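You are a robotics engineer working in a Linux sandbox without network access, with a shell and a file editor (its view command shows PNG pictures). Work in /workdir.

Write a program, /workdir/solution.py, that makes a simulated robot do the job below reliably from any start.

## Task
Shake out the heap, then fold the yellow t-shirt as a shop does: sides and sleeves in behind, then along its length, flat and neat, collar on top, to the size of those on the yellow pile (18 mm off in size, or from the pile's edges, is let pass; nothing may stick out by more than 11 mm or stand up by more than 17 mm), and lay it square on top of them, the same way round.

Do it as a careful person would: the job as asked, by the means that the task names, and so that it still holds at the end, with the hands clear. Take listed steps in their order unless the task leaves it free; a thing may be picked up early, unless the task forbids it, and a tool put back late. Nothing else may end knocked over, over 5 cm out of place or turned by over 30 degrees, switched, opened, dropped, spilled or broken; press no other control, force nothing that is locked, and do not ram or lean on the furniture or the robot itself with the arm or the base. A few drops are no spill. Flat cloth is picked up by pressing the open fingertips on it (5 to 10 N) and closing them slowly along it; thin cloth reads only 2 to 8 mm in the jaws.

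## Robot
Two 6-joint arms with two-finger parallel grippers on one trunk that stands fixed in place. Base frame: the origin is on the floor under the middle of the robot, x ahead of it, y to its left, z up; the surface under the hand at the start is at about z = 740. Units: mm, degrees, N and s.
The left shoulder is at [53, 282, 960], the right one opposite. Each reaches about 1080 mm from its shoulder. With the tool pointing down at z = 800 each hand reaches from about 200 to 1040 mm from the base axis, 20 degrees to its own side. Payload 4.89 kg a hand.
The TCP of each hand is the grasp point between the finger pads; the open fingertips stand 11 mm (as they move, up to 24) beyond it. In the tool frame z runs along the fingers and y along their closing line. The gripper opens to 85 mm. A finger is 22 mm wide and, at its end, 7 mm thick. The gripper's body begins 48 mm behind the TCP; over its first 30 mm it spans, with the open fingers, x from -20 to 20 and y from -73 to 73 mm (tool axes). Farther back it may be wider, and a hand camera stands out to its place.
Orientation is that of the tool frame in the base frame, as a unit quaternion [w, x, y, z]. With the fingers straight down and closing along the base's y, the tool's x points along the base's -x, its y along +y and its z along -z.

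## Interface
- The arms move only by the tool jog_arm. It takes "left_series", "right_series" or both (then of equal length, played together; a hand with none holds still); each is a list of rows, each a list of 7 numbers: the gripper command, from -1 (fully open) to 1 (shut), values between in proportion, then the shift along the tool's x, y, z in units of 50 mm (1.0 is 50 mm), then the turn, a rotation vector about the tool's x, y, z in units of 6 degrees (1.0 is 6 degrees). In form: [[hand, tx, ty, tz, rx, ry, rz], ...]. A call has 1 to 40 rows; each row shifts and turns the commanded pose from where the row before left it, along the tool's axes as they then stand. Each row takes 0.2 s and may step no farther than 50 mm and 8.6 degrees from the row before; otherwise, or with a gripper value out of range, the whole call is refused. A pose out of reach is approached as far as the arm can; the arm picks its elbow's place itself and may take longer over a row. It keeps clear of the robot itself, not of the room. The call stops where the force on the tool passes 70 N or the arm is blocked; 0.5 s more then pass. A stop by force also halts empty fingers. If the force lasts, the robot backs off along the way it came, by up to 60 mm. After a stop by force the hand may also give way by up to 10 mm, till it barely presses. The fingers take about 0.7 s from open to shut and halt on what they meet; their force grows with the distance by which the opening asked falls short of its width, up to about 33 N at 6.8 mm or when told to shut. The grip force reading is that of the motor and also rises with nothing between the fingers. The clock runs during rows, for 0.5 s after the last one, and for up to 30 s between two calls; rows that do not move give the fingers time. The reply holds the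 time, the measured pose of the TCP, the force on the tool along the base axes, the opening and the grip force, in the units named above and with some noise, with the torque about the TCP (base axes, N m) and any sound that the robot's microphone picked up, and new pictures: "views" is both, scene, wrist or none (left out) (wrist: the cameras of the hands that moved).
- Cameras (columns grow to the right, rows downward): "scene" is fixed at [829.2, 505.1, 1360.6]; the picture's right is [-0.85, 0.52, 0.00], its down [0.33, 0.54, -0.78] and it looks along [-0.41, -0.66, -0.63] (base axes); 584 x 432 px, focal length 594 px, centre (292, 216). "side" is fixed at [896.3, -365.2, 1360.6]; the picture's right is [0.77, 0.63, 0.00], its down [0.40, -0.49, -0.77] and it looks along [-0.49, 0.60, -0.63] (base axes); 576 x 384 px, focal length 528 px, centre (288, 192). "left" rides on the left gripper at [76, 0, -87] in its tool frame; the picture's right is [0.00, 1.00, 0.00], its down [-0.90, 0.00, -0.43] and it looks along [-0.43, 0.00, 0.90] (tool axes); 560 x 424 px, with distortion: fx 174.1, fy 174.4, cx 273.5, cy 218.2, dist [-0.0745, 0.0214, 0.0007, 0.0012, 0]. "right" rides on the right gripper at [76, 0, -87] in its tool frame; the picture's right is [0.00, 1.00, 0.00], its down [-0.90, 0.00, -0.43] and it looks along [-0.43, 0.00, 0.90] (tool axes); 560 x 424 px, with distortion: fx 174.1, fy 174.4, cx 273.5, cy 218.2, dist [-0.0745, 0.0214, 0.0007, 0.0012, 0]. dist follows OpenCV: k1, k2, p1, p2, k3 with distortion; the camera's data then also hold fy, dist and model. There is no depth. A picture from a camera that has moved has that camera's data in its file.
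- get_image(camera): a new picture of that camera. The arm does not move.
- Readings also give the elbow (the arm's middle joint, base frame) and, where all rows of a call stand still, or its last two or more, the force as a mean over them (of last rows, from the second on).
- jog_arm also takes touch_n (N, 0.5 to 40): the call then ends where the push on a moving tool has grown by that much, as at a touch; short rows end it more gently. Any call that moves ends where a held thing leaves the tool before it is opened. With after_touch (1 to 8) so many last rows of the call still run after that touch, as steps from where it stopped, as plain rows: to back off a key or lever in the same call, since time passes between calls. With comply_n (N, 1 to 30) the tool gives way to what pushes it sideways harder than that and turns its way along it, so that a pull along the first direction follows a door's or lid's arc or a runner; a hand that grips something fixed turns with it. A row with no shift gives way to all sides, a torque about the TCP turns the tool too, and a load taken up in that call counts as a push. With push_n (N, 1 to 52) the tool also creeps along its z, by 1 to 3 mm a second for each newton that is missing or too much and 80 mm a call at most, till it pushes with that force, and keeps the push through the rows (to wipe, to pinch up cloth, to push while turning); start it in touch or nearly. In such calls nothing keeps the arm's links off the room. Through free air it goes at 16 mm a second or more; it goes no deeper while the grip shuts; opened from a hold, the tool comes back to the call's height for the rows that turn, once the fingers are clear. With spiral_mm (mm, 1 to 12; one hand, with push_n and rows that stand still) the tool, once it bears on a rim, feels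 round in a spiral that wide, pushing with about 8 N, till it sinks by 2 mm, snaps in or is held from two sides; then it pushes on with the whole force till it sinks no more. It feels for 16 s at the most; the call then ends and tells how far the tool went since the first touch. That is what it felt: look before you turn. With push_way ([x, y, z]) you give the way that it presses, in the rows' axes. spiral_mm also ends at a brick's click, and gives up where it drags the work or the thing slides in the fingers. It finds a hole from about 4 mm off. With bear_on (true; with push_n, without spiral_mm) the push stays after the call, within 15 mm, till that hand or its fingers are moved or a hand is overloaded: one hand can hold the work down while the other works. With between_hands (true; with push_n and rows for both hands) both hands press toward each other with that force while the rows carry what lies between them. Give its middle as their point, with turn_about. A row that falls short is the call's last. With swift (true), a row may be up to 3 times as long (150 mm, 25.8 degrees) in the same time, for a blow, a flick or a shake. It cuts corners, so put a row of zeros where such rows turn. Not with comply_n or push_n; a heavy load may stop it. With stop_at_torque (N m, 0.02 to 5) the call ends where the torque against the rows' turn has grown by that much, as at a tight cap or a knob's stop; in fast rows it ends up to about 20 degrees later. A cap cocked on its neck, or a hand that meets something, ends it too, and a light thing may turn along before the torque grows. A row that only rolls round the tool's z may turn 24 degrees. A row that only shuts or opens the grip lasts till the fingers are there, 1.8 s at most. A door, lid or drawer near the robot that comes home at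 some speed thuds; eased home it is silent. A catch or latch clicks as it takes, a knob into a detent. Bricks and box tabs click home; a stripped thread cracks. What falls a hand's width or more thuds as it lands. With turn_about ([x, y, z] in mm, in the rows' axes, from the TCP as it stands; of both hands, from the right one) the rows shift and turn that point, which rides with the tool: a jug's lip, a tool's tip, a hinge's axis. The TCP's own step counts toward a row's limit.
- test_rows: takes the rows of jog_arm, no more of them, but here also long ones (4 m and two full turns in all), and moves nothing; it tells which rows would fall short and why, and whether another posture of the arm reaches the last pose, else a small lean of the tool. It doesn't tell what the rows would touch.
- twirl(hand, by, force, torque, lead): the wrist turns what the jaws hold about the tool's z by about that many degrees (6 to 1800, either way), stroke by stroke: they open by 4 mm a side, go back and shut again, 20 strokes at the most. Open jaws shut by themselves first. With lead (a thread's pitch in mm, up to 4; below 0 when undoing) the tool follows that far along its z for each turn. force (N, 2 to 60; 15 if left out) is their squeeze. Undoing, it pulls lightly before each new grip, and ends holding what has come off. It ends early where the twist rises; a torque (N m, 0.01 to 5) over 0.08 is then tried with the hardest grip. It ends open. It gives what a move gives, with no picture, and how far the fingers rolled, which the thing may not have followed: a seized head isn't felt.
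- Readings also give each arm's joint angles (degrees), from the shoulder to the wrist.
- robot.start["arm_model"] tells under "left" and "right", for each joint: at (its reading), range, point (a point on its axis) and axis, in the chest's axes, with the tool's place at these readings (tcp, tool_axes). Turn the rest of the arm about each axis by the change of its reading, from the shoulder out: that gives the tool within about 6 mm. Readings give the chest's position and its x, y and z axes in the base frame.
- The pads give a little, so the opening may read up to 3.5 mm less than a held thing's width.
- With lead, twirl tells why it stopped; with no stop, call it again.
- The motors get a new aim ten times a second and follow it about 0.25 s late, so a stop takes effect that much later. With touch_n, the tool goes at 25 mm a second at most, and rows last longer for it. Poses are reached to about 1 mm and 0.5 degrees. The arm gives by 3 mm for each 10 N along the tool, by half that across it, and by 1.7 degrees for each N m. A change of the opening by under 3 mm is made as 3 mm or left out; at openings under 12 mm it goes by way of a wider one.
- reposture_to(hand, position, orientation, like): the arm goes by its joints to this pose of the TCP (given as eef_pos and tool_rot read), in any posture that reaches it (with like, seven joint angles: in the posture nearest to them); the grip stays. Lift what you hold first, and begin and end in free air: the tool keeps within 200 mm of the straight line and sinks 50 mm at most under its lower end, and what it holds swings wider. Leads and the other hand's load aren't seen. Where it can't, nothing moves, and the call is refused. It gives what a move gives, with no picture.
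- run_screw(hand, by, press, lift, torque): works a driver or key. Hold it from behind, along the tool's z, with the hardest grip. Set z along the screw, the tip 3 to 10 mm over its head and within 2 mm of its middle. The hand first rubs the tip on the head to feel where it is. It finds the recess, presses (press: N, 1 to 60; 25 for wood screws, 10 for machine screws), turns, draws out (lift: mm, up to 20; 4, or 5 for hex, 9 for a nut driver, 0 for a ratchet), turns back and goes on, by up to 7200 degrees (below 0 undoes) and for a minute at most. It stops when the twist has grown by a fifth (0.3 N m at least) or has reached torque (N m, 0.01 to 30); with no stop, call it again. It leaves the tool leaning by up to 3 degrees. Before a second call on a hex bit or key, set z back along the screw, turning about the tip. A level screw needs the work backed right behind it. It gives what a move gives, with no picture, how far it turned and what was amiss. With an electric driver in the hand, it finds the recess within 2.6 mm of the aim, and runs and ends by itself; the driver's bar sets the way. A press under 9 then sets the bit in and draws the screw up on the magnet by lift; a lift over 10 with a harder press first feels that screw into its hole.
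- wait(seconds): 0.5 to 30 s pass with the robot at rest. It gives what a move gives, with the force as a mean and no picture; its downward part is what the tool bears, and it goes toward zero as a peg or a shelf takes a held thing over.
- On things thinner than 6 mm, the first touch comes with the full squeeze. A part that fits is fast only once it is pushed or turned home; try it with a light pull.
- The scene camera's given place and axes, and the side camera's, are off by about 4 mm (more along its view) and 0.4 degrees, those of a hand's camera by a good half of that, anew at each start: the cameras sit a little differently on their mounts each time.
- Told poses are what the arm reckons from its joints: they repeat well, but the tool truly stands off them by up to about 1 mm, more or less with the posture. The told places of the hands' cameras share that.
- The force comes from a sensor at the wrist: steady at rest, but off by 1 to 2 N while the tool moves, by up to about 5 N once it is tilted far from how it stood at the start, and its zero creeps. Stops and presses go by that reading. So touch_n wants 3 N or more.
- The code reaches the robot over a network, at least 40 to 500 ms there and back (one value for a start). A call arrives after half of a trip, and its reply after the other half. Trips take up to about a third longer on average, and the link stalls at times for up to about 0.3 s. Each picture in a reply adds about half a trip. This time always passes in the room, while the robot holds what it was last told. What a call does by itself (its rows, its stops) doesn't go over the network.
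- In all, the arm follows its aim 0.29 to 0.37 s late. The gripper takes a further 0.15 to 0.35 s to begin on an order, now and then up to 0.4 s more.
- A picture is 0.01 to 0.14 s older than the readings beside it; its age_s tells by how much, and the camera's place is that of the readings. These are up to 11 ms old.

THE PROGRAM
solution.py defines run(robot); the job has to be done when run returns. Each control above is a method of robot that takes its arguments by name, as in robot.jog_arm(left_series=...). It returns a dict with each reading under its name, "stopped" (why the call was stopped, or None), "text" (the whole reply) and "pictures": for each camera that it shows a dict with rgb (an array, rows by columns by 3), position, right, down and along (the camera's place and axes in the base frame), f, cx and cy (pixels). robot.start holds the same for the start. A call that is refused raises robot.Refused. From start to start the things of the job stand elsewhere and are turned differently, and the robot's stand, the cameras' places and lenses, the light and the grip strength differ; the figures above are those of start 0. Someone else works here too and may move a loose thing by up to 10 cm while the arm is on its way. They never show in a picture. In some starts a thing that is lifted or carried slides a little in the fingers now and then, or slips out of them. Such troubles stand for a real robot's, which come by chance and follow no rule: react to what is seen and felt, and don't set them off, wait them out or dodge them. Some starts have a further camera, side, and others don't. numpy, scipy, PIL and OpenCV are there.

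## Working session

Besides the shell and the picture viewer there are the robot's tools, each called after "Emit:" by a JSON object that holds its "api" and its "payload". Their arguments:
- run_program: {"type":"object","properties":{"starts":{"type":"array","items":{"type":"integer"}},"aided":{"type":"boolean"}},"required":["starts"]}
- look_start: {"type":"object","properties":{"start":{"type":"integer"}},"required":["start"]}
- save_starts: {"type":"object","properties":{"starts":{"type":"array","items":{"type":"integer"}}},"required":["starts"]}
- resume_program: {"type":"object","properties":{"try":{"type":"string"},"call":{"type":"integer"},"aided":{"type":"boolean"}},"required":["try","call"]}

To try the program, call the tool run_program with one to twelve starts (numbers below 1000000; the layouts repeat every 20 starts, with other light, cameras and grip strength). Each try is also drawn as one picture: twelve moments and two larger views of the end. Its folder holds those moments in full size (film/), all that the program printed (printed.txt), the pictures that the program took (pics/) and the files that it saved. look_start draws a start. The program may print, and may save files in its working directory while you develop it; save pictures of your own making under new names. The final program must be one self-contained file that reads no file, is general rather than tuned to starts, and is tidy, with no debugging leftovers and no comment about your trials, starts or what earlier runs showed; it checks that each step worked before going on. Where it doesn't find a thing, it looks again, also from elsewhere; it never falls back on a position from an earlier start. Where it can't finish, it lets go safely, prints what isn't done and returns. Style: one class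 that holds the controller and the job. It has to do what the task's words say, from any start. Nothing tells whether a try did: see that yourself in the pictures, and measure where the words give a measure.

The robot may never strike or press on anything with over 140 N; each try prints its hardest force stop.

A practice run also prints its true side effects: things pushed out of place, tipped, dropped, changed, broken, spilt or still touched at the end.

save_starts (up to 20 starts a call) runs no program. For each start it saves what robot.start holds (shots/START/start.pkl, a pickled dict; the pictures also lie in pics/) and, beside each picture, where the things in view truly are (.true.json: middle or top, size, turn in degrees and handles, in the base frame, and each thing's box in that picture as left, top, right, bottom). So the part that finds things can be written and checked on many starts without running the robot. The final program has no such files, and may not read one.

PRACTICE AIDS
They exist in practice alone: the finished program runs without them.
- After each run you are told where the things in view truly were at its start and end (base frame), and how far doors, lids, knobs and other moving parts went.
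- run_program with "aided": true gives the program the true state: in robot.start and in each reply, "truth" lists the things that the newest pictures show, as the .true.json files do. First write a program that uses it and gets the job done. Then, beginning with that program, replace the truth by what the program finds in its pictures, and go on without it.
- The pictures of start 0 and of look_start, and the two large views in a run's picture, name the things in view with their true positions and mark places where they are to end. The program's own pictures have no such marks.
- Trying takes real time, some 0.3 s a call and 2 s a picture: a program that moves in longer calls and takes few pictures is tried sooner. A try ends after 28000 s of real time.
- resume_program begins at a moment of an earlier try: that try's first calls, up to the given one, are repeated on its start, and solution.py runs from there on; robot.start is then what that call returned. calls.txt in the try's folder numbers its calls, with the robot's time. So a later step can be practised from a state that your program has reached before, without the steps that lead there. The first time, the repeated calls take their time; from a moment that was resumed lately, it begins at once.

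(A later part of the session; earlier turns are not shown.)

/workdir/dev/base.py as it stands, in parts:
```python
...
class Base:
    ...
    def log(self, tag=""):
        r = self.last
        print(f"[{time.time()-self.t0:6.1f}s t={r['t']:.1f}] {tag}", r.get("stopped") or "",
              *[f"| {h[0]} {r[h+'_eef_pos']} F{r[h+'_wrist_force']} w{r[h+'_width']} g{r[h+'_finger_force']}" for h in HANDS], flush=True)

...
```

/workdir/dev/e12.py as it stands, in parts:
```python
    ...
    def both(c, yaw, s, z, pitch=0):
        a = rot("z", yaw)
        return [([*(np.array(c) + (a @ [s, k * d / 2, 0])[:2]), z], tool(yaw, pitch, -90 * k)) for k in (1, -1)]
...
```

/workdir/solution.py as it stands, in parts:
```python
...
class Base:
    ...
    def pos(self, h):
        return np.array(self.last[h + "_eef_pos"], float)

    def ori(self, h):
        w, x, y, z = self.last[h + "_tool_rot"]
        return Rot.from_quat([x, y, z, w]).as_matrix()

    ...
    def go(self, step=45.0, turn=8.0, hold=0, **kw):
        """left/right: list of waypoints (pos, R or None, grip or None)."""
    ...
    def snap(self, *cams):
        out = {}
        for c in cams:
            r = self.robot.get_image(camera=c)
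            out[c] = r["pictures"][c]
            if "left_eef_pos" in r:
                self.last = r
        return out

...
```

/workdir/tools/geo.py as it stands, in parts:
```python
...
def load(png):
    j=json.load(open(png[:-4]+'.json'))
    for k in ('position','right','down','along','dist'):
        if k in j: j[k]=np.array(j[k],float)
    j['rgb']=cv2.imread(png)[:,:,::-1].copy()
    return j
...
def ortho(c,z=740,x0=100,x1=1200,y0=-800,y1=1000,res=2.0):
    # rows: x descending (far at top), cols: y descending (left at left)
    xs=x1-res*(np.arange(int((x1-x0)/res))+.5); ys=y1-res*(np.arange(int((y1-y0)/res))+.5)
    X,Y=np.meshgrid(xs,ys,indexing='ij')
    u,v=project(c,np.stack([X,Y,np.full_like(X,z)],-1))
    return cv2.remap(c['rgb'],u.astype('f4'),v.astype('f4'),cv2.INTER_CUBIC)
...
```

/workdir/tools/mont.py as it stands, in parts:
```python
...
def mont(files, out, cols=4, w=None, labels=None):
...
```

View /workdir/tmp/m.png

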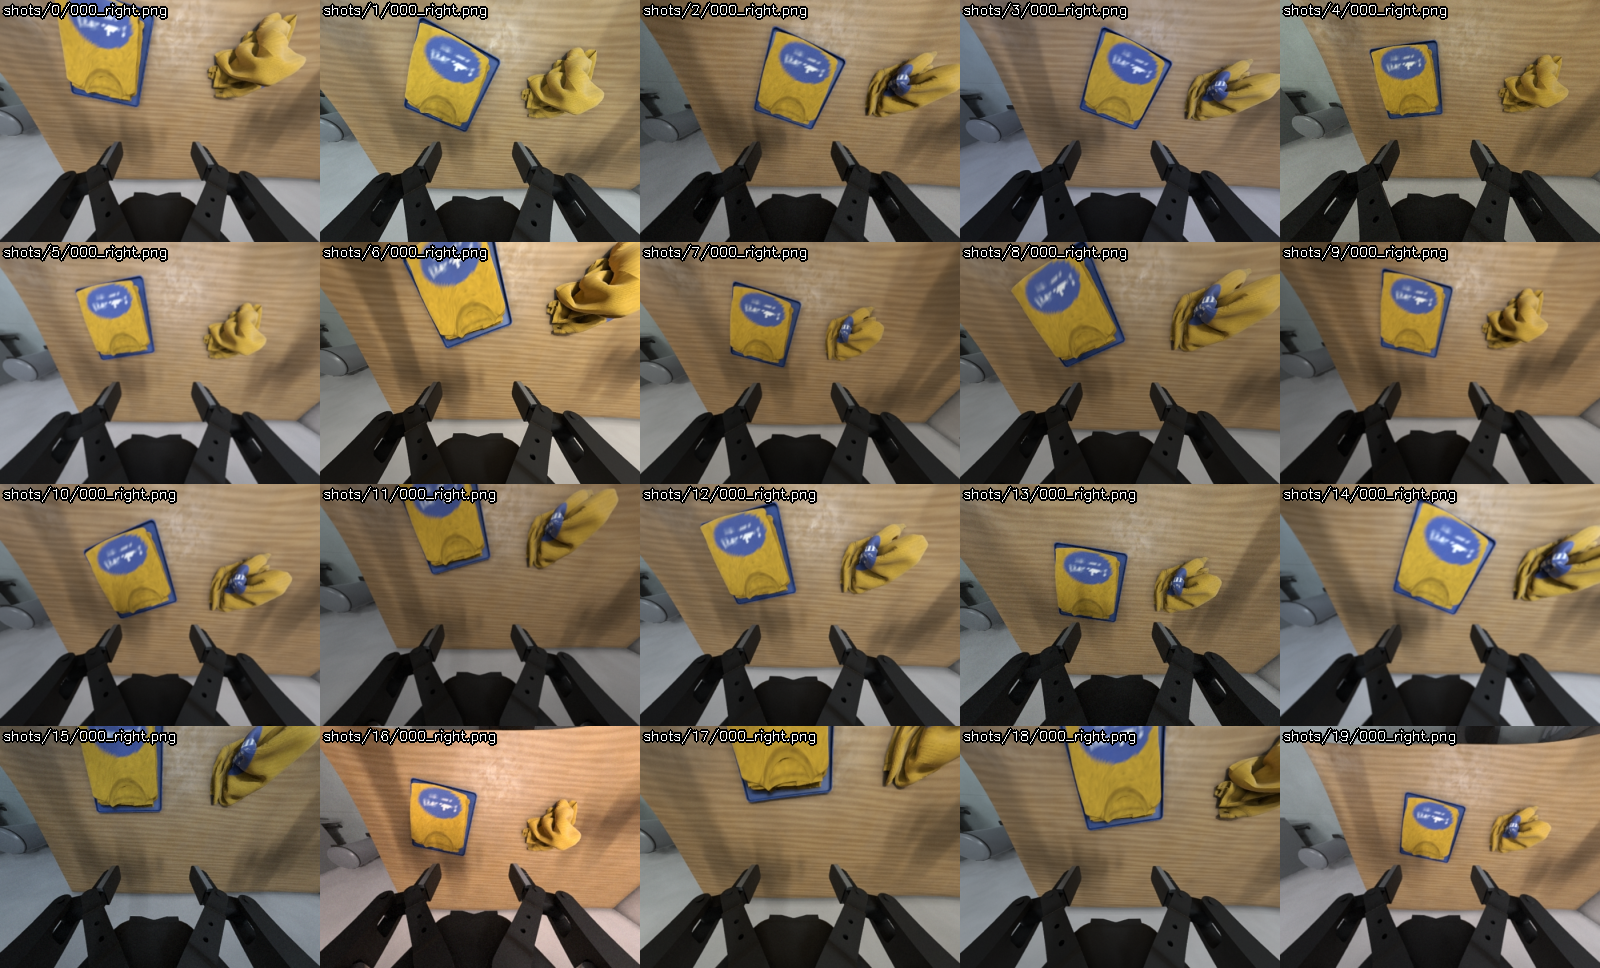

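```bash
cd /workdir; cat > tools/chroma.py <<'E'
import sys,glob; sys.path.insert(0,'/workdir/tools')
from geo import *; from mont import mont
ims=[]
B=dict(x0=340,x1=800,y0=-560,y1=500,res=2.5)
for s in range(20):
  for h in ('left','right'):
    c=load(sorted(glob.glob(f'shots/{s}/pics/*_{h}.png'))[0])
    im=ortho(c,z=745,**B).astype('f4'); ok=im.max(2)>45
    im=cv2.GaussianBlur(im,(0,0),0.7)
    L=np.log(im+8); S=2*L[...,1]-L[...,2]-L[...,0]; T=L[...,0]-L[...,2]
    U=L[...,1]-L[...,2]
    m=np.percentile(S[ok],40); mu=np.percentile(U[ok],40)
    y=(S-m>0.35)&ok
    w=ok&~cv2.dilate(y.astype('u1'),np.ones((7,7))).astype(bool); ye=cv2.erode(y.astype('u1'),np.ones((5,5))).astype(bool)
    if ye.sum()>100: print(s,h,'m %.2f'%m,'wood',np.percentile(S[w]-m,[50,95,99.5]).round(2),'yel',np.percentile(S[ye]-m,[1,10,50,90]).round(2),'| U wood',np.percentile(U[w]-mu,[50,95,99.5]).round(2),'yel',np.percentile(U[ye]-mu,[1,10,50,90]).round(2))
    if h=='right': ims.append(cv2.applyColorMap(np.clip((S-m+0.3)*170,0,255).astype('u1'),cv2.COLORMAP_JET))
mont(ims,'tmp/m.png',4,400,[str(i) for i in range(20)])
E
python3 tools/chroma.py
```

```text
0 left m 0.07 wood [0.   0.03 0.06] yel [0.38 0.42 0.51 0.55] | U wood [0.   0.05 0.07] yel [0.38 0.44 0.52 0.57]
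0 right m 0.09 wood [0.   0.03 0.18] yel [0.4  0.47 0.62 0.66] | U wood [0.   0.04 0.15] yel [0.44 0.5  0.63 0.67]
1 left m 0.12 wood [0.   0.04 0.06] yel [0.39 0.44 0.49 0.56] | U wood [0.   0.05 0.08] yel [0.41 0.45 0.53 0.59]
1 right m 0.15 wood [0.   0.04 0.23] yel [0.4  0.46 0.61 0.65] | U wood [0.   0.04 0.2 ] yel [0.42 0.48 0.63 0.67]
2 left m 0.07 wood [0.   0.04 0.26] yel [0.38 0.43 0.5  0.56] | U wood [0.   0.05 0.28] yel [0.39 0.46 0.53 0.6 ]
2 right m 0.12 wood [0.   0.04 0.11] yel [0.4  0.48 0.65 0.69] | U wood [0.   0.05 0.08] yel [0.41 0.5  0.67 0.7 ]
3 left m 0.03 wood [0.   0.04 0.31] yel [0.38 0.41 0.5  0.55] | U wood [0.   0.06 0.31] yel [0.38 0.42 0.52 0.58]
3 right m 0.04 wood [-0.    0.03  0.22] yel [0.4  0.47 0.63 0.67] | U wood [-0.    0.04  0.2 ] yel [0.41 0.5  0.66 0.69]
4 left m 0.11 wood [0.   0.03 0.06] yel [0.37 0.4  0.51 0.58] | U wood [0.   0.05 0.08] yel [0.37 0.41 0.53 0.61]
4 right m 0.17 wood [0.   0.04 0.2 ] yel [0.39 0.48 0.64 0.71] | U wood [0.   0.05 0.17] yel [0.43 0.51 0.67 0.73]
5 left m 0.08 wood [0.01 0.05 0.08] yel [0.37 0.41 0.51 0.56] | U wood [0.01 0.06 0.09] yel [0.37 0.43 0.53 0.59]
5 right m 0.08 wood [0.   0.04 0.19] yel [0.39 0.46 0.63 0.66] | U wood [0.   0.04 0.16] yel [0.41 0.49 0.64 0.68]
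6 left m 0.16 wood [0.   0.05 0.07] yel [0.36 0.4  0.5  0.55] | U wood [0.   0.05 0.08] yel [0.36 0.41 0.52 0.58]
6 right m 0.14 wood [-0.    0.03  0.04] yel [0.41 0.48 0.64 0.67] | U wood [-0.    0.04  0.06] yel [0.44 0.52 0.67 0.69]
7 left m 0.11 wood [0.   0.03 0.04] yel [0.38 0.42 0.51 0.57] | U wood [0.   0.04 0.07] yel [0.38 0.46 0.57 0.63]
7 right m 0.12 wood [0.   0.03 0.05] yel [0.41 0.48 0.63 0.69] | U wood [0.   0.04 0.06] yel [0.43 0.48 0.66 0.7 ]
8 left m 0.11 wood [0.   0.04 0.22] yel [0.39 0.45 0.51 0.57] | U wood [0.   0.06 0.21] yel [0.42 0.48 0.56 0.64]
8 right m 0.12 wood [-0.    0.03  0.12] yel [0.41 0.48 0.64 0.69] | U wood [-0.    0.04  0.08] yel [0.42 0.5  0.66 0.7 ]
9 left m 0.09 wood [0.   0.03 0.06] yel [0.37 0.42 0.51 0.56] | U wood [0.   0.05 0.08] yel [0.37 0.43 0.52 0.58]
9 right m 0.11 wood [0.   0.03 0.19] yel [0.41 0.48 0.64 0.68] | U wood [0.   0.04 0.16] yel [0.43 0.5  0.66 0.69]
10 left m 0.07 wood [0.   0.04 0.15] yel [0.37 0.41 0.49 0.56] | U wood [0.   0.05 0.17] yel [0.37 0.42 0.51 0.58]
10 right m 0.08 wood [0.   0.03 0.1 ] yel [0.4  0.47 0.63 0.67] | U wood [0.   0.05 0.09] yel [0.41 0.5  0.66 0.7 ]
11 left m 0.09 wood [0.   0.03 0.05] yel [0.38 0.43 0.5  0.55] | U wood [0.   0.05 0.07] yel [0.42 0.46 0.55 0.62]
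11 right m 0.10 wood [0.   0.03 0.04] yel [0.4  0.48 0.64 0.68] | U wood [0.   0.04 0.06] yel [0.39 0.51 0.66 0.7 ]
12 left m 0.10 wood [0.   0.04 0.06] yel [0.38 0.41 0.49 0.56] | U wood [0.   0.05 0.08] yel [0.39 0.42 0.53 0.59]
12 right m 0.10 wood [0.   0.03 0.05] yel [0.38 0.46 0.62 0.67] | U wood [0.   0.04 0.07] yel [0.38 0.48 0.64 0.68]
13 left m 0.12 wood [0.   0.03 0.18] yel [0.37 0.4  0.49 0.57] | U wood [0.   0.05 0.18] yel [0.38 0.41 0.51 0.6 ]
13 right m 0.12 wood [0.   0.04 0.07] yel [0.4  0.46 0.61 0.68] | U wood [0.   0.05 0.08] yel [0.41 0.48 0.64 0.7 ]
14 left m 0.10 wood [0.   0.04 0.26] yel [0.37 0.41 0.5  0.55] | U wood [0.   0.05 0.26] yel [0.37 0.41 0.51 0.57]
14 right m 0.09 wood [0.   0.03 0.1 ] yel [0.41 0.49 0.64 0.66] | U wood [0.   0.04 0.09] yel [0.44 0.51 0.65 0.68]
15 left m 0.09 wood [0.   0.03 0.05] yel [0.38 0.41 0.49 0.55] | U wood [0.   0.05 0.07] yel [0.4  0.45 0.54 0.6 ]
15 right m 0.11 wood [0.   0.03 0.05] yel [0.42 0.49 0.63 0.67] | U wood [0.   0.04 0.06] yel [0.46 0.52 0.65 0.69]
16 left m 0.08 wood [0.   0.04 0.29] yel [0.37 0.43 0.53 0.59] | U wood [0.   0.05 0.28] yel [0.37 0.44 0.51 0.57]
16 right m 0.03 wood [0.   0.05 0.08] yel [0.4  0.46 0.62 0.68] | U wood [0.   0.06 0.09] yel [0.38 0.48 0.65 0.71]
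17 left m 0.15 wood [0.   0.03 0.05] yel [0.38 0.42 0.49 0.57] | U wood [0.   0.04 0.07] yel [0.38 0.42 0.5  0.58]
17 right m 0.14 wood [0.   0.03 0.04] yel [0.42 0.52 0.65 0.68] | U wood [0.   0.04 0.06] yel [0.46 0.56 0.67 0.7 ]
18 left m 0.08 wood [0.   0.03 0.05] yel [0.38 0.42 0.5  0.55] | U wood [0.   0.05 0.08] yel [0.38 0.43 0.53 0.59]
18 right m 0.11 wood [0.   0.03 0.04] yel [0.43 0.51 0.66 0.67] | U wood [0.   0.04 0.06] yel [0.47 0.55 0.68 0.69]
19 left m 0.09 wood [0.   0.04 0.17] yel [0.36 0.39 0.48 0.56] | U wood [0.   0.06 0.19] yel [0.37 0.41 0.52 0.61]
19 right m 0.07 wood [0.   0.04 0.08] yel [0.39 0.46 0.62 0.67] | U wood [0.   0.05 0.08] yel [0.4  0.49 0.66 0.7 ]
```

View /workdir/tmp/m.png

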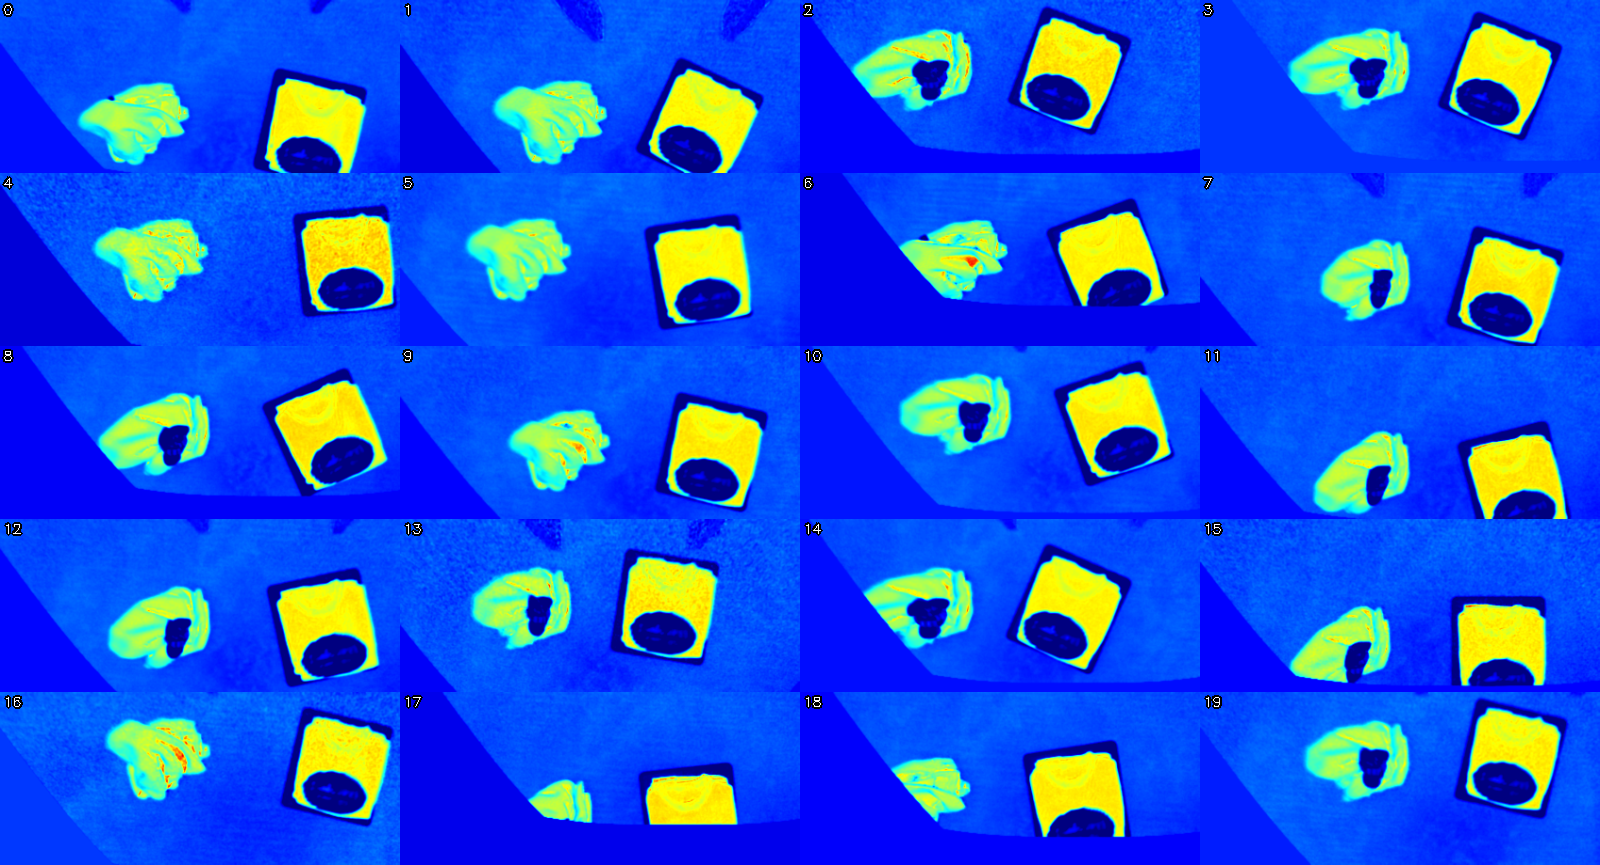

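```bash
mkdir -p /workdir/src; cd /workdir; cat > src/main.py <<'E'
"""Shake out a heaped t-shirt, fold it as a shop does and lay it on the pile."""
from types import SimpleNamespace

import cv2
import numpy as np
from scipy.spatial.transform import Rotation

HANDS = ("left", "right")
SIDE = {"left": 1, "right": -1}
OTHER = {"left": "right", "right": "left"}
DOWN = np.diag([-1.0, 1.0, -1.0])

TABLE = 740.0       # height of the table top
TIP = 24.0          # the shut fingertips stand this far beyond the TCP
OPEN = 85.0         # widest opening of the jaws
LEFT_LIMIT = 605.0  # the left wrist keeps to this side of the wall

# Top-down maps cover this part of the table: first index along x, second along y.
CELL = 2.0
CORNER = np.array([200.0, -660.0])
GRID = np.stack(np.meshgrid(np.arange(200.0, 1000, CELL), np.arange(-660.0, 680, CELL), indexing="ij"), -1)

# Rough measures of the open shirt, to recognise it by; the folds go by what is seen.
BODY_WIDTH = 355.0
BODY_LENGTH = 475.0
ARMPIT = 270.0


def unit(v):
    return np.asarray(v, float) / np.linalg.norm(v)


def heading(v):
    return float(np.degrees(np.arctan2(v[1], v[0])))


def direction(degrees):
    return np.array([np.cos(np.radians(degrees)), np.sin(np.radians(degrees))])


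def left_of(v):
    return np.array([-v[1], v[0]])


def pose(xy, height, roll=0.0, tilt=(0.0, 0.0)):
    """A hand pose: fingertip x, y and height over the table, the roll about the fingers,
    and the tilt (degrees) of the fingers from straight down toward x and toward y."""
    return np.array([xy[0], xy[1], height, roll, tilt[0], tilt[1]], float)


def tool_frame(p):
    """The TCP and the tool's axes at a hand pose."""
    swing = Rotation.from_rotvec([p[5], -p[4], 0.0], degrees=True)
    axes = (swing * Rotation.from_euler("z", p[3], degrees=True)).as_matrix() @ DOWN
    return np.array([p[0], p[1], TABLE + p[2]]) - TIP * axes[:, 2], axes


def pair(middle, height, span, turn=0.0, pitch=0.0):
    """Poses of two hands that hold an edge between them, with the pads along that edge."""
    ahead = direction(turn)
    return {h: pose(np.asarray(middle) + SIDE[h] * span / 2 * left_of(ahead), height,
                    turn - 90 * SIDE[h], pitch * ahead) for h in HANDS}


def arm_shape(hand, p):
    """The shoulder-to-wrist distance at a hand pose, and the arm as capsules (end, end, radius)."""
    tcp, axes = tool_frame(p)
    x, y, z = axes.T
    base = np.array([60.0, 420.0 * SIDE[hand], 960.0])
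    wrist3 = tcp - 242 * z
    out = (wrist3 - base)[:2]
    swing = heading(out) + SIDE[hand] * np.degrees(np.arcsin(min(133 / np.linalg.norm(out), 1)))
    ahead, across = np.r_[direction(swing), 0], np.r_[direction(swing + 90), 0]
    inward = -SIDE[hand] * across
    wrist2 = wrist3 - 100 * unit(np.cross(z, across))
    wrist1 = wrist2 - 127 * inward
    far, high = (wrist1 - base) @ ahead, wrist1[2] - base[2]
    stretch = np.hypot(far, high)
    rise = np.arctan2(high, far) + np.arccos(np.clip((425**2 + stretch**2 - 392**2) / (850 * stretch), -1, 1))
    elbow = base + 425 * (np.cos(rise) * ahead + [0, 0, np.sin(rise)])
    capsules = [(elbow, wrist1, 42), (wrist1, wrist2, 42), (wrist2, wrist3, 42),
                (base + 138 * inward, elbow + 138 * inward, 55), (elbow + 138 * inward, elbow, 58),
                (wrist3 - 20 * z, tcp - 130 * z, 42), (tcp - 130 * z, tcp - 10 * z, 30),
                (tcp - 55 * z - 45 * y, tcp - 55 * z + 45 * y, 30), (tcp - 100 * z, tcp - 87 * z + 76 * x, 25)]
    return stretch, capsules


def in_reach(hand, p):
    """The pose, with the fingers leaning away from the shoulder or toward it as far as reach needs."""
    outward = unit(p[:2] - [60.0, 420.0 * SIDE[hand]])
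    leaning = lambda degrees: p + np.r_[0, 0, 0, 0, degrees * outward]
    stretch = arm_shape(hand, p)[0]
    if 175 <= stretch <= 803:
        return p
    low, high = 0.0, (80.0 - p[4:] @ outward if stretch > 803 else -50.0)
    for _ in range(9):
        middle = (low + high) / 2
        now = arm_shape(hand, leaning(middle))[0]
        if now <= 803 if stretch > 803 else now >= 175:
            high = middle
        else:
            low = middle
    return leaning(high)


def room_at(poses):
    """How much room (mm) is left at these poses: to the other arm, the wall and the end of reach."""
    shapes = {h: arm_shape(h, poses[h]) for h in HANDS}
    share = np.linspace(0, 1, 12)[:, None]
    spots = {h: np.concatenate([a + share * (b - a) for a, b, _ in shapes[h][1]]) for h in HANDS}
    radii = {h: np.repeat([r for _, _, r in shapes[h][1]], len(share)) for h in HANDS}
    apart = np.linalg.norm(spots["left"][:, None] - spots["right"], axis=2)
    between = (apart - radii["left"][:, None] - radii["right"]).min()
    return min(between, LEFT_LIMIT - spots["left"][:, 1].max(), *(816 - shapes[h][0] for h in HANDS))


def project(camera, points):
    """Where points of the base frame show in a camera's picture."""
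    ray = points - np.asarray(camera["position"])
    depth = np.maximum(ray @ np.asarray(camera["along"]), 1.0)
    x, y = ray @ np.asarray(camera["right"]) / depth, ray @ np.asarray(camera["down"]) / depth
    k1, k2, p1, p2, k3 = camera.get("dist", np.zeros(5))
    r2 = np.minimum(x * x + y * y, 9.0)
    gain = 1 + k1 * r2 + k2 * r2**2 + k3 * r2**3
    x, y = x * gain + 2 * p1 * x * y + p2 * (r2 + 2 * x * x), y * gain + p1 * (r2 + 2 * y * y) + 2 * p2 * x * y
    return camera["f"] * x + camera["cx"], camera.get("fy", camera["f"]) * y + camera["cy"]


def blobs(mask):
    """The connected parts of a map with their holes filled, largest first."""
    mask = cv2.morphologyEx(mask.astype(np.uint8), cv2.MORPH_OPEN, np.ones((3, 3), np.uint8))
    outlines = cv2.findContours(mask, cv2.RETR_EXTERNAL, cv2.CHAIN_APPROX_SIMPLE)[0]
    outlines = sorted((c for c in outlines if cv2.contourArea(c) * CELL**2 > 2500), key=cv2.contourArea, reverse=True)
    return [cv2.drawContours(np.zeros_like(mask), [c], -1, 1, -1) > 0 for c in outlines]


def sample(mask, points):
    """A map's values at points of the table."""
    cell = np.rint((points - CORNER) / CELL).astype(int)
    return mask[np.clip(cell[..., 0], 0, mask.shape[0] - 1), np.clip(cell[..., 1], 0, mask.shape[1] - 1)]


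def outermost(points, way, depth=6.0):
    """The middle of the points that lie farthest along a direction."""
    along = points @ way
    best = points[along.argmax()]
    return points[(along > along.max() - depth) & (np.linalg.norm(points - best, axis=1) < 60)].mean(0)


def edges(points, ahead, low, high):
    """The right and the left edge of an outline, as the median over a stretch along a direction."""
    along, across = points @ ahead, points @ left_of(ahead)
    slices = [across[abs(along - s) <= 2] for s in np.arange(low, high + 1, 4.0)]
    found = [(s.min() - CELL / 2, s.max() + CELL / 2) for s in slices if len(s)]
    if not found:
        raise RuntimeError("an edge of the cloth is not where it should be")
    return np.median(found, axis=0)


def fit_rectangle(points, near):
    """Middle, heading, length and width of a roughly rectangular outline that lies near a heading."""
    turn = near
    for _ in range(3):
        ahead = direction(turn)
        along = points @ ahead
        middle, reach = (along.min() + along.max()) / 2, np.ptp(along)
        back = edges(points, ahead, middle - 0.38 * reach, middle - 0.08 * reach)
        front = edges(points, ahead, middle + 0.02 * reach, middle + 0.32 * reach)
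        turn += np.degrees((front - back).mean() / (0.4 * reach))
    ahead = direction(turn)
    along = points @ ahead
    low, high = np.percentile(along, [0.3, 99.7])
    right, left = edges(points, ahead, low + 30, high - 45)
    return SimpleNamespace(middle=(low + high) / 2 * ahead + (right + left) / 2 * left_of(ahead),
                           turn=turn, length=high - low + CELL, width=left - right)


class ShirtFolder:
    """Moves both arms, looks through the hand cameras and carries out the job."""

    def __init__(self, robot):
        self.robot = robot
        self.state = robot.start
        self.aim = {h: self.measured(h, 0.0) for h in HANDS}
        self.opening = {h: float(self.state[h + "_width"]) for h in HANDS}
        self.holding = set()
        self.wood = {}
        self.pile = None
        self.tray = np.zeros(GRID.shape[:2], bool)
        self.lane = 200.0

    # ---- moving ----

    def frame(self, hand):
        w, x, y, z = self.state[hand + "_tool_rot"]
        return np.array(self.state[hand + "_eef_pos"], float), Rotation.from_quat([x, y, z, w]).as_matrix()

    def measured(self, hand, near_roll):
        """The hand's pose as the robot reads it."""
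        tcp, axes = self.frame(hand)
        finger = axes[:, 2]
        tilt = finger[:2] / max(np.linalg.norm(finger[:2]), 1e-9) * np.degrees(np.arccos(np.clip(-finger[2], -1, 1)))
        upright = Rotation.from_rotvec([-tilt[1], tilt[0], 0.0], degrees=True).apply(axes[:, 1])
        roll = (heading(upright) - 90 - near_roll + 180) % 360 - 180 + near_roll
        tip = tcp + TIP * finger
        return pose(tip, tip[2] - TABLE, roll, tilt)

    def plan(self, legs, step=45.0, turn=8.0):
        """Poses of both hands, row by row, along legs that each give the goal of one hand or both."""
        aim = dict(self.aim)
        path = [{h: in_reach(h, aim[h]) for h in HANDS}]
        for leg in legs:
            start, aim = aim, {**aim, **leg}
            at = lambda share: {h: in_reach(h, start[h] + share * (aim[h] - start[h])) for h in HANDS}
            marks = np.linspace(0, 1, 13)
            coarse = [at(share) for share in marks]
            cost = [max(max(np.linalg.norm(tool_frame(b[h])[0] - tool_frame(a[h])[0]) / step,
                            np.linalg.norm((b[h] - a[h])[3:]) / turn) for h in HANDS) + 1e-6
                    for a, b in zip(coarse, coarse[1:])]
            spent = np.r_[0, np.cumsum(cost)]
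            rows = int(np.ceil(spent[-1]))
            path += [at(np.interp(spent[-1] * k / rows, spent, marks)) for k in range(1, rows + 1)]
        return path[1:], aim

    def can_move(self, *legs):
        return min(map(room_at, self.plan(legs)[0])) > 8

    def rows_for(self, path, hands, limit):
        """Rows of jog_arm that take the hands along a path; steps over the limit are divided."""
        series = {h: [] for h in hands}
        frames = {h: self.frame(h) for h in hands}
        for poses in path:
            steps = {}
            for h in hands:
                (tcp, axes), frames[h] = frames[h], tool_frame(poses[h])
                steps[h] = axes.T @ (frames[h][0] - tcp), Rotation.from_matrix(axes.T @ frames[h][1])
            parts = int(max(max(np.linalg.norm(shift) / 49.5, np.degrees(spin.magnitude()) / 8.5)
                            for shift, spin in steps.values()) / limit) + 1
            for h, (shift, spin) in steps.items():
                share = spin.as_rotvec(degrees=True) / parts
                for k in range(parts):
                    local = Rotation.from_rotvec(-k * share, degrees=True).apply(shift / parts)
                    series[h].append([self.grip_command(h), *(local / 50).tolist(), *(share / 6).tolist()])
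        return series

    def grip_command(self, hand):
        return float(np.clip(1 - 2 * self.opening[hand] / OPEN, -1, 1))

    def jog(self, series, **options):
        """One call of the robot; what a hand holds must still be there afterwards."""
        self.state = self.robot.jog_arm(**{h + "_series": rows for h, rows in series.items()}, **options)
        for h in self.holding:
            if self.state[h + "_width"] < 0.6:
                self.take_up_poses()
                raise RuntimeError(f"the cloth slipped from the {h} hand")

    def take_up_poses(self):
        self.aim = {h: self.measured(h, self.aim[h][3]) for h in HANDS}

    def move(self, *legs, step=45.0, settle=0, let_go=(), **options):
        """Move along the legs and check the arrival. let_go: hands that first open where they stand."""
        path, aim = self.plan(legs, step * (3 if options.get("swift") else 1))
        if min(map(room_at, path)) < min(-10, room_at(self.aim_in_reach()) - 5):
            raise RuntimeError("there is no room for the next move")
        hands = [h for h in HANDS if h in let_go or any(h in leg for leg in legs)]
        self.holding -= set(let_go)
        series = self.rows_for(path + path[-1:] * settle, hands, 3 if options.get("swift") else 1)
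        if let_go:
            series = {h: [[self.grip_command(h), 0, 0, 0, 0, 0, 0]] + rows for h, rows in series.items()}
        views = options.pop("views", "none")
        count = len(series[hands[0]])
        for first in range(0, count, 40):
            self.jog({h: rows[first:first + 40] for h, rows in series.items()},
                     views=views if first + 40 >= count else "none", **options)
            if self.state["stopped"]:
                break
        missed = max(np.linalg.norm(self.frame(h)[0] - tool_frame(path[-1][h])[0]) for h in hands)
        if self.state["stopped"] or missed > 15:
            self.take_up_poses()
            if "touch_n" not in options:
                raise RuntimeError(f"a move ended early ({self.state['stopped'] or 'out of reach'})")
        else:
            self.aim = aim

    def aim_in_reach(self):
        return {h: in_reach(h, self.aim[h]) for h in HANDS}

    def shifted(self, hands, x=0.0, y=0.0, up=0.0):
        return {h: self.aim[h] + [x, y, up, 0, 0, 0] for h in hands}

    def span(self):
        return float(np.linalg.norm((self.aim["left"] - self.aim["right"])[:3]))

    # ---- handling cloth ----

    @staticmethod
    def approach(spots):
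        """The legs that bring the fingertips down on spots (poses on the table)."""
        return [{h: p + [0, 0, up, 0, 0, 0] for h, p in spots.items()} for up in (140, 8)]

    def pinch(self, spots, width=40.0, sweep=None, aside=None):
        """Press the open fingertips on the cloth and shut them along it. With sweep (a direction for
        each hand) the leading finger stays where it is and the other one comes all the way."""
        for h in spots:
            self.opening[h] = width
        above, down = self.approach(spots)
        self.move({**(aside or {}), **above}, down)
        series = {}
        for h in spots:
            slide = np.r_[sweep[h], 0] * (width / 2 - 2) / 4 if sweep else np.array([0.1, 0, 0])
            shift = (self.frame(h)[1].T @ slide / 50).tolist()
            start = self.grip_command(h)
            series[h] = ([[start, 0, 0, 0, 0, 0, 0]] * 2
                         + [[start + (1 - start) * share, *shift, 0, 0, 0] for share in (0.2, 0.4, 0.6, 1.0)]
                         + [[1, 0.002, 0, 0, 0, 0, 0], [1, -0.002, 0, 0, 0, 0, 0]])
            self.opening[h] = 0.0
        self.jog(series, push_n=7)
        self.take_up_poses()
        for h in spots:
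            if self.state[h + "_width"] < 0.6:
                raise RuntimeError(f"the {h} hand pinched nothing")
            self.holding.add(h)

    def release(self, hands, *legs, width=38.0, **options):
        """Open the jaws, then move along the legs."""
        for h in hands:
            self.opening[h] = width
        self.move(*legs, let_go=hands, **options)

    def shake(self, hands):
        jerks = [(-30, 45), (40, -45), (-30, 45), (40, -45), (0, 0)]
        self.move(*[self.shifted(hands, x=x, up=up) for x, up in jerks], settle=2, swift=True)

    def stretch(self, most):
        """Draw the hands apart till the cloth between them is taut, and ease off again."""
        along = (self.aim["left"] - self.aim["right"])[:2] / self.span()
        apart = lambda by: {h: self.aim[h] + np.r_[SIDE[h] * by / 2 * along, 0, 0, 0, 0] for h in HANDS}
        self.move(apart(most), touch_n=3)
        if self.state["stopped"]:
            self.move(apart(-16))

    def lay(self, depth, end):
        """Shake what hangs from both hands and draw it out on the table, away from the robot."""
        span = self.span()
        self.shake(HANDS)
        start = end - depth - 40
        self.move(pair((start, self.lane), depth + 25, span), pair((start + 50, self.lane), depth - 45, span),
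                  pair((end - 70, self.lane), 45, span), pair((end, self.lane), 8, span))
        self.release(HANDS, self.shifted(HANDS, x=12, up=70))

    # ---- seeing ----

    def top_down(self, hand, height):
        """What a hand's newest picture shows of a level plane: maps of seen, yellow and blue."""
        camera = self.state["pictures"][hand]
        columns, rows = project(camera, np.dstack([GRID, np.full(GRID.shape[:2], TABLE + height)]))
        light = np.log(cv2.GaussianBlur(camera["rgb"].astype(np.float32), (0, 0), 0.6) + 8)
        red, green, blue = np.moveaxis(light, -1, 0)
        free = np.ones(red.shape, np.uint8)
        tcp, axes = self.frame(hand)
        half = self.state[hand + "_width"] / 2
        gripper = [(14, half + 14, 25), (22, half + 48, -20), (22, 80, -55), (22, -80, -55),
                   (22, -half - 48, -20), (14, -half - 14, 25)]
        cv2.fillPoly(free, [np.column_stack(project(camera, tcp + np.array(gripper) @ axes.T)).astype(np.int32)], 0)
        layers = np.dstack([2 * green - red - blue, red - blue, free]).astype(np.float32)
        yellowness, warmth, seen = np.moveaxis(
            cv2.remap(layers, columns.astype(np.float32), rows.astype(np.float32), cv2.INTER_LINEAR), -1, 0)
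        seen = seen > 0.99
        if hand not in self.wood:
            table = seen & (GRID[..., 0] > 350)
            self.wood[hand] = np.median(yellowness[table]), np.median(warmth[table])
        return (seen, seen & (yellowness - self.wood[hand][0] > 0.23), seen & (warmth - self.wood[hand][1] < -1.0))

    @staticmethod
    def agreed(views):
        """Where all the views that see a place show cloth or tray, and where they show yellow and blue."""
        seen = np.any([v[0] for v in views], axis=0)
        every = lambda maps: seen & np.all([m | ~v[0] for m, v in zip(maps, views)], axis=0)
        close = lambda m: cv2.morphologyEx(m.astype(np.uint8), cv2.MORPH_CLOSE, np.ones((5, 5), np.uint8)) > 0
        return every([close(v[1] | v[2]) for v in views]), every([v[1] for v in views]), every([v[2] for v in views])

    def look(self, goals, height=6.0, via=()):
        """Look down from these hand poses."""
        self.move(*via, goals, settle=1, views="wrist")
        return [self.top_down(h, height) for h in goals]

    def shirt_in(self, views):
        """The outline of the loose shirt and of the print on it, or None."""
        filled, yellow, blue = self.agreed(views)
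        for part in blobs(filled & ~self.tray):
            if (part & yellow).sum() > 0.4 * part.sum():
                return SimpleNamespace(mask=part, points=GRID[part], blue=part & blue)
        return None

    def find_shirt(self, x=640.0, height=360.0):
        """Look for the loose shirt with both hands, from other places if need be."""
        for ahead, aside, up in ((0, 0, 0), (-140, 0, 40), (100, 60, 0), (0, -300, 40)):
            views = self.look({h: pose((x + ahead, self.lane + aside + 140 * SIDE[h]), height + up) for h in HANDS})
            shirt = self.shirt_in(views)
            if shirt:
                return shirt
        raise RuntimeError("the shirt is not in sight")

    def find_pile(self):
        """Find the tray, then measure the top shirt on it and tell its collar end by the print."""
        for x, y in ((600, -250), (480, -330), (720, -330), (600, -50)):
            views = self.look({"left": pose((600, y + 480), 360), "right": pose((x, y), 360)}, 14.0)
            filled, yellow, blue = self.agreed(views[1:])
            for part in blobs(filled):
                middle, size, _ = cv2.minAreaRect(GRID[part].astype(np.float32))
                boxy = part.sum() * CELL**2 > 0.85 * size[0] * size[1]
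                if boxy and 180 < min(size) and max(size) < 350 and (part & blue).sum() > 0.15 * part.sum():
                    self.tray = cv2.dilate(part.astype(np.uint8), np.ones((9, 9), np.uint8)) > 0
                    self.lane = float(np.clip(GRID[part][:, 1].max() + 285, 185, 230))
                    self.pile = self.measure_pile(np.array(middle))
                    return
        raise RuntimeError("the pile is not in sight")

    def measure_pile(self, middle):
        """Seen from across the pile, each edge of the top shirt hides the one below it."""
        views = []
        for offset in ((-20, -90), (120, -90), (120, 90), (-20, 90)):
            views += self.look({"right": pose(middle + offset, 190)}, 38.0)
        filled, yellow, blue = self.agreed(views)
        cloth = GRID[yellow & self.tray]
        if len(cloth) < 3000:
            raise RuntimeError("the pile is not in sight")
        hull = cv2.convexHull(np.rint((cloth[:, ::-1] - CORNER[::-1]) / CELL).astype(np.int32))
        top = cv2.fillConvexPoly(np.zeros(filled.shape, np.uint8), hull, 1)
        logo = GRID[blue & (cv2.erode(top, np.ones((9, 9), np.uint8)) > 0)]
        return fit_rectangle(GRID[top > 0], heading(GRID[top > 0].mean(0) - logo.mean(0)))

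    @staticmethod
    def find_body(shirt):
        """Where the body of an open shirt fits the outline best: hem, direction to the collar, fit (0 to 1)."""
        across, along = np.meshgrid(np.arange(-216.0, 217, 8), np.arange(-40.0, 441, 8))
        margin = np.minimum(BODY_WIDTH / 2 - abs(across), along)
        inside = margin > 6
        outside = (margin < -6) & (along < ARMPIT - 40)
        rim = inside & (margin < 50) & (along < ARMPIT)
        weight = (0.5 * inside / inside.sum() + 0.5 * rim / rim.sum() - outside / outside.sum()).astype(np.float32)
        middle = shirt.points.mean(0)
        steps = np.arange(-400.0, 401, 8)
        best = None
        for turn in range(0, 360, 3):
            up = direction(turn)
            patch = sample(shirt.mask, middle + steps[:, None, None] * up + steps[None, :, None] * left_of(up))
            score = cv2.matchTemplate(patch.astype(np.float32), weight, cv2.TM_CCORR)
            row, column = np.unravel_index(score.argmax(), score.shape)
            if best is None or score.max() > best.fit:
                hem = middle + (steps[row] + 40) * up + (steps[column] + 216) * left_of(up)
                best = SimpleNamespace(fit=float(score.max()), hem=hem, up=up)
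        best.corners = []
        for side in (1, -1):
            near = shirt.points[np.linalg.norm(shirt.points - best.hem - side * 150 * left_of(best.up), axis=1) < 150]
            best.corners.append(outermost(near if len(near) else shirt.points,
                                          unit(side * left_of(best.up) - best.up), 3.0))
        best.face_up = shirt.blue.sum() * CELL**2 > 1500
        return best

    # ---- shaking out ----

    def pair_spots(self, left, right, shirt):
        """Where the hands pinch to lift two points of the outline."""
        turn = heading(left - right) - 90
        turn = (turn + 180) % 360 - 180
        spots = {}
        for h, point in zip(HANDS, (left, right)):
            around = shirt.points[np.linalg.norm(shirt.points - point, axis=1) < 50]
            spots[h] = pose(point + 22 * unit(around.mean(0) - point), 0, turn - 90 * SIDE[h])
        return spots

    def can_pinch(self, spots, aside=None):
        upright = all(np.linalg.norm(in_reach(h, p)[4:] - p[4:]) < 14 for h, p in spots.items())
        turnable = all(-195 < SIDE[h] * p[3] < 110 for h, p in spots.items())
        above, down = self.approach(spots)
        return upright and turnable and self.can_move({**(aside or {}), **above}, down)

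    def tip_spot(self, hand, shirt, way):
        """Where a hand pinches the end of the cloth that lies farthest along a direction."""
        roll = (heading(way) + 90 + 40 * SIDE[hand]) % 180 - 90 - 40 * SIDE[hand]
        return {hand: pose(outermost(shirt.points, way) - 15 * way, 0, roll)}

    @staticmethod
    def parked(hand):
        return {hand: pose((560, 440) if hand == "left" else (520, -300), 300)}

    def trail(self, hand):
        """Shake the shirt by one hand and draw it out; the other hand takes its far end, which is a corner."""
        other = OTHER[hand]
        end = np.array([890.0, 380.0 if hand == "left" else -60.0])
        roll = self.aim[hand][3]
        self.move({**self.shifted([hand], up=160), **self.parked(other)}, {hand: pose((450, 120), 590, roll)})
        self.shake([hand])
        self.move({hand: pose((335, 120), 555, roll)}, {hand: pose(end, 30, roll)})
        shirt = self.shirt_in(self.look({other: pose((560, 130 + 40 * SIDE[other]), 300)}))
        if not shirt:
            raise RuntimeError("the shirt is not in sight")
        far = shirt.points[np.linalg.norm(shirt.points - end, axis=1).argmax()]
        self.pinch(self.tip_spot(other, shirt, unit(far - end)), width=46)

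    def take_by_far_corners(self, shirt):
        """Whatever state the shirt is in, get two corners that lie far apart and lay it out by them."""
        middle = shirt.points.mean(0)
        ways = sorted((direction(a) for a in range(0, 360, 20)), key=lambda w: -((shirt.points - middle) @ w).max())
        choices = ((h, self.tip_spot(h, shirt, way)) for way in ways for h in HANDS)
        hand, spots = next(((h, s) for h, s in choices if self.can_pinch(s, self.parked(OTHER[h]))), (None, None))
        if not hand:
            raise RuntimeError("the shirt is out of reach")
        self.pinch(spots, width=46, aside=self.parked(OTHER[hand]))
        self.trail(hand)
        self.release([hand], self.shifted([hand], up=120))
        self.trail(OTHER[hand])
        self.lift_pair(380, slack=110)
        self.lay(340, 770)
        return self.aim["left"][:2] - [12, 0], self.aim["right"][:2] - [12, 0]

    def lift_pair(self, height, slack=0.0):
        """Lift what both hands hold till it hangs in front of the robot."""
        span = self.span()
        middle = (self.aim["left"] + self.aim["right"])[:2] / 2
        turn = heading(self.aim["left"] - self.aim["right"]) - 90
        turn = (turn + 180) % 360 - 180
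        goal = np.array([470.0, self.lane])
        self.move(self.shifted(HANDS, up=70),
                  *[pair(middle + share * (goal - middle), 70 + share**0.6 * (height - 70), span, turn * (1 - share))
                    for share in (0.33, 0.67, 1.0)])
        if slack:
            self.stretch(min(slack, 540 - span))

    def take_by_side(self, shirt, ends):
        """From a shirt laid out by far corners, take the corner that trails and its neighbour."""
        tip = outermost(shirt.points, np.array([-1.0, 0.0]))
        ends = [outermost(shirt.points[np.linalg.norm(shirt.points - e, axis=1) < 120], unit([0.5, SIDE[h]]))
                for h, e in zip(HANDS, ends)]
        on_left = np.linalg.norm(ends[0] - tip) < np.linalg.norm(ends[1] - tip)
        spots = self.pair_spots(*((ends[0], tip) if on_left else (tip, ends[1])), shirt)
        if not self.can_pinch(spots):
            raise RuntimeError("the corners are out of reach")
        self.pinch(spots)
        self.lift_pair(550, slack=70)
        self.lay(500, 830)

    def take_by_hem(self, shirt, body):
        """Lift the shirt by the corners of its hem and lay it out face down, collar toward the robot."""
        left, right = body.corners if body.face_up else body.corners[::-1]
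        spots = self.pair_spots(left, right, shirt)
        if self.can_pinch(spots):
            self.pinch(spots)
        else:
            spots = self.pair_spots(right, left, shirt)
            if not self.can_pinch(spots):
                raise RuntimeError("the hem is out of reach")
            self.pinch(spots)
            self.swap_hands()
        self.lift_pair(530, slack=50 if self.span() < BODY_WIDTH - 50 else 0)
        self.lay(465, 822)

    def swap_hands(self):
        """Put the held edge down pointing away from the robot, and take it up the other way round."""
        span = self.span()
        turn = heading(self.aim["left"] - self.aim["right"]) - 90
        turn = (turn + 180) % 360 - 180
        goal = 90.0 if turn > 0 else -90.0
        middle = (self.aim["left"] + self.aim["right"])[:2] / 2
        over, down = np.array([590.0, 200.0]), np.array([590.0, 30.0])
        self.move(self.shifted(HANDS, up=70),
                  *[pair(middle + share * (over - middle), 70 + share * 200, span, turn + share * (goal - turn))
                    for share in (0.33, 0.67, 1.0)],
                  pair(down + [0, 50], 40, span, goal), pair(down, 8, span, goal))
        self.release(HANDS, self.shifted(HANDS, y=-10, up=140))
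        self.move(pair((590, 60), 200, 380))
        self.pinch(pair(down, 0, span, -goal))

    def lies_ready(self, shirt, body):
        """Face down and flat, with the collar toward the robot, where the hands can fold it."""
        length = np.ptp(shirt.points @ body.up)
        placed = body.up[0] < -0.97 and abs(body.hem[0] - 835) < 45 and abs(body.hem[1] - self.lane) < 50
        hem = np.linalg.norm(body.corners[0] - body.corners[1])
        return placed and not body.face_up and body.fit > 0.9 and length > BODY_LENGTH - 25 and hem > BODY_WIDTH - 30

    def shake_out(self):
        """Work the shirt, step by step, from whatever state it is in till it lies ready to be folded."""
        ends = None
        for _ in range(12):
            shirt = self.find_shirt()
            body = self.find_body(shirt)
            if self.lies_ready(shirt, body):
                return shirt, body
            if body.fit > 0.68:
                self.take_by_hem(shirt, body)
                ends = None
            elif ends:
                self.take_by_side(shirt, ends)
                ends = None
            else:
                ends = self.take_by_far_corners(shirt)
        raise RuntimeError("the shirt would not lie flat")

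    # ---- folding ----

    def fold_over(self, goals, tilt, height):
        """Carry the pinched edge in an arch to the goals, turning with it, and let go."""
        starts = {h: self.aim[h] for h in goals}
        legs = []
        for angle in np.linspace(0, np.pi, 9)[1:]:
            leg = {}
            for h, goal in goals.items():
                way = goal - starts[h][:2]
                up = 0.39 * np.linalg.norm(way) * np.sin(angle) + height * min(1, 2 * angle / np.pi)
                leg[h] = pose(starts[h][:2] + way * (1 - np.cos(angle)) / 2, up, starts[h][3],
                              -unit(way) * tilt * angle / np.pi)
            legs.append(leg)
        self.move(*legs, step=35)
        back = {h: unit(goals[h] - starts[h][:2]) for h in goals}
        self.release(list(goals), {h: self.aim[h] + np.r_[22 * back[h], 22, 0, 0, 0] for h in goals},
                     {h: pose(goals[h] + 35 * back[h], 110, starts[h][3]) for h in goals}, width=26, step=30)

    def fold_edge(self, edge, outward, line, beyond):
        """With the left hand, fold a point of a side edge in over a line (its offset along outward)."""
        roll = (heading(outward) - 90 + 90) % 180 - 90
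        self.pinch({"left": pose(edge - 14 * outward, 0, roll)}, width=32, sweep={"left": -outward},
                   aside=self.parked("right"))
        held = self.aim["left"][:2]
        self.fold_over({"left": held - outward * (2 * (held @ outward - line) + beyond)}, 50, 20)

    def fold_side(self, shirt, ahead, hem, side, line):
        """Fold one sleeve in, then the side below it."""
        outward = side * left_of(ahead)
        from_hem = hem - shirt.points @ ahead
        sleeve = outermost(shirt.points[(from_hem > ARMPIT + 35) & (from_hem < ARMPIT + 115)], outward, 8.0)
        self.fold_edge(sleeve, outward, side * line, 18)
        shirt = self.find_shirt()
        corner = edges(shirt.points, ahead, hem - 45, hem - 15)[int(side > 0)]
        self.fold_edge((hem - 26) * ahead + corner * left_of(ahead), outward, side * line, 2)

    def fold_sides(self, shirt, body):
        ahead = -body.up
        for _ in range(2):
            hem = (shirt.points @ ahead).max()
            near, far = edges(shirt.points, ahead, hem - 230, hem - 150), edges(shirt.points, ahead, hem - 100, hem - 20)
            ahead = direction(heading(ahead) + np.degrees((far - near).mean() / 130))
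        across = shirt.points @ left_of(ahead)
        hem = -edges(shirt.points, left_of(ahead), np.median(across) - 150, np.median(across) + 150)[0]
        middle = edges(shirt.points, ahead, hem - 230, hem - 20).mean()
        self.fold_side(shirt, ahead, hem, 1, middle + self.pile.width / 2)
        self.fold_side(self.find_shirt(), ahead, hem, -1, middle - self.pile.width / 2)
        return ahead

    def pinch_end(self, ahead, ends, bite, tilt=0.0):
        """Pinch the far end of the folded shirt at two places (hand: point on that end)."""
        width = bite + 6
        self.pinch({h: pose(ends[h] - (bite - width / 2) * ahead, 0, heading(ahead) - 90 * SIDE[h], -tilt * ahead)
                    for h in HANDS}, width=width, sweep={h: -ahead for h in HANDS})

    def far_end(self, shirt, ahead, inset):
        """Two points on the far end of the outline, this far in from its sides."""
        end = (shirt.points @ ahead).max()
        right, left = edges(shirt.points, ahead, end - 60, end - 25)
        points = {}
        for h, across in (("left", left - inset), ("right", right + inset)):
            along = -edges(shirt.points, left_of(ahead), across - 10, across + 10)[0]
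            points[h] = along * ahead + across * left_of(ahead)
        return points

    def fold_length(self, ahead):
        """Bring the hem over to the shoulders."""
        shirt = self.find_shirt()
        collar = np.percentile(shirt.points @ ahead, 0.1)
        middle = edges(shirt.points, ahead, collar + 50, collar + 200).mean()
        self.pinch_end(ahead, self.far_end(shirt, ahead, 26), 32)
        held = {h: self.aim[h][:2] for h in HANDS}
        along = 2 * (collar + self.pile.length) - np.mean([p @ ahead for p in held.values()])
        self.fold_over({h: along * ahead + (middle + SIDE[h] * self.span() / 2) * left_of(ahead) for h in HANDS}, 15, 24)

    # ---- stacking ----

    def stack(self, ahead):
        """Take the folded shirt by its fold, let it hang and lay it on the pile, collar on top."""
        shirt = self.find_shirt(x=560, height=260)
        packet = fit_rectangle(shirt.points, heading(ahead))
        ahead = direction(packet.turn)
        self.pinch_end(ahead, self.far_end(shirt, ahead, 27), 36, tilt=6)
        span = self.span()
        held = (self.aim["left"] + self.aim["right"])[:2] / 2
        off_middle = (held - packet.middle) @ left_of(ahead)
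        self.move(*[pair(held - back * ahead, up, span, packet.turn) for back, up in ((10, 55), (90, 185), (100, 300))],
                  step=35)
        pile, way = self.pile, direction(self.pile.turn)
        over = lambda along, up, pitch: pair(pile.middle + along * way + off_middle * left_of(way), up, span,
                                             pile.turn, pitch)
        end = 24 - packet.length / 2
        self.move(over(end + 225, 300, 15), step=40, settle=2)
        self.move(over(end + 212, 255, 15), over(end + 160, 203, 15), over(end + 50, 98, 20), over(end, 60, 25), step=25)
        self.release(HANDS, over(end - 25, 90, 25), over(end - 30, 150, 0), step=25)

    # ---- the job ----

    def work(self):
        self.find_pile()
        shirt, body = self.shake_out()
        ahead = self.fold_sides(shirt, body)
        self.fold_length(ahead)
        self.stack(ahead)
        self.move(self.parked("left"))
        self.measure_pile(self.pile.middle)


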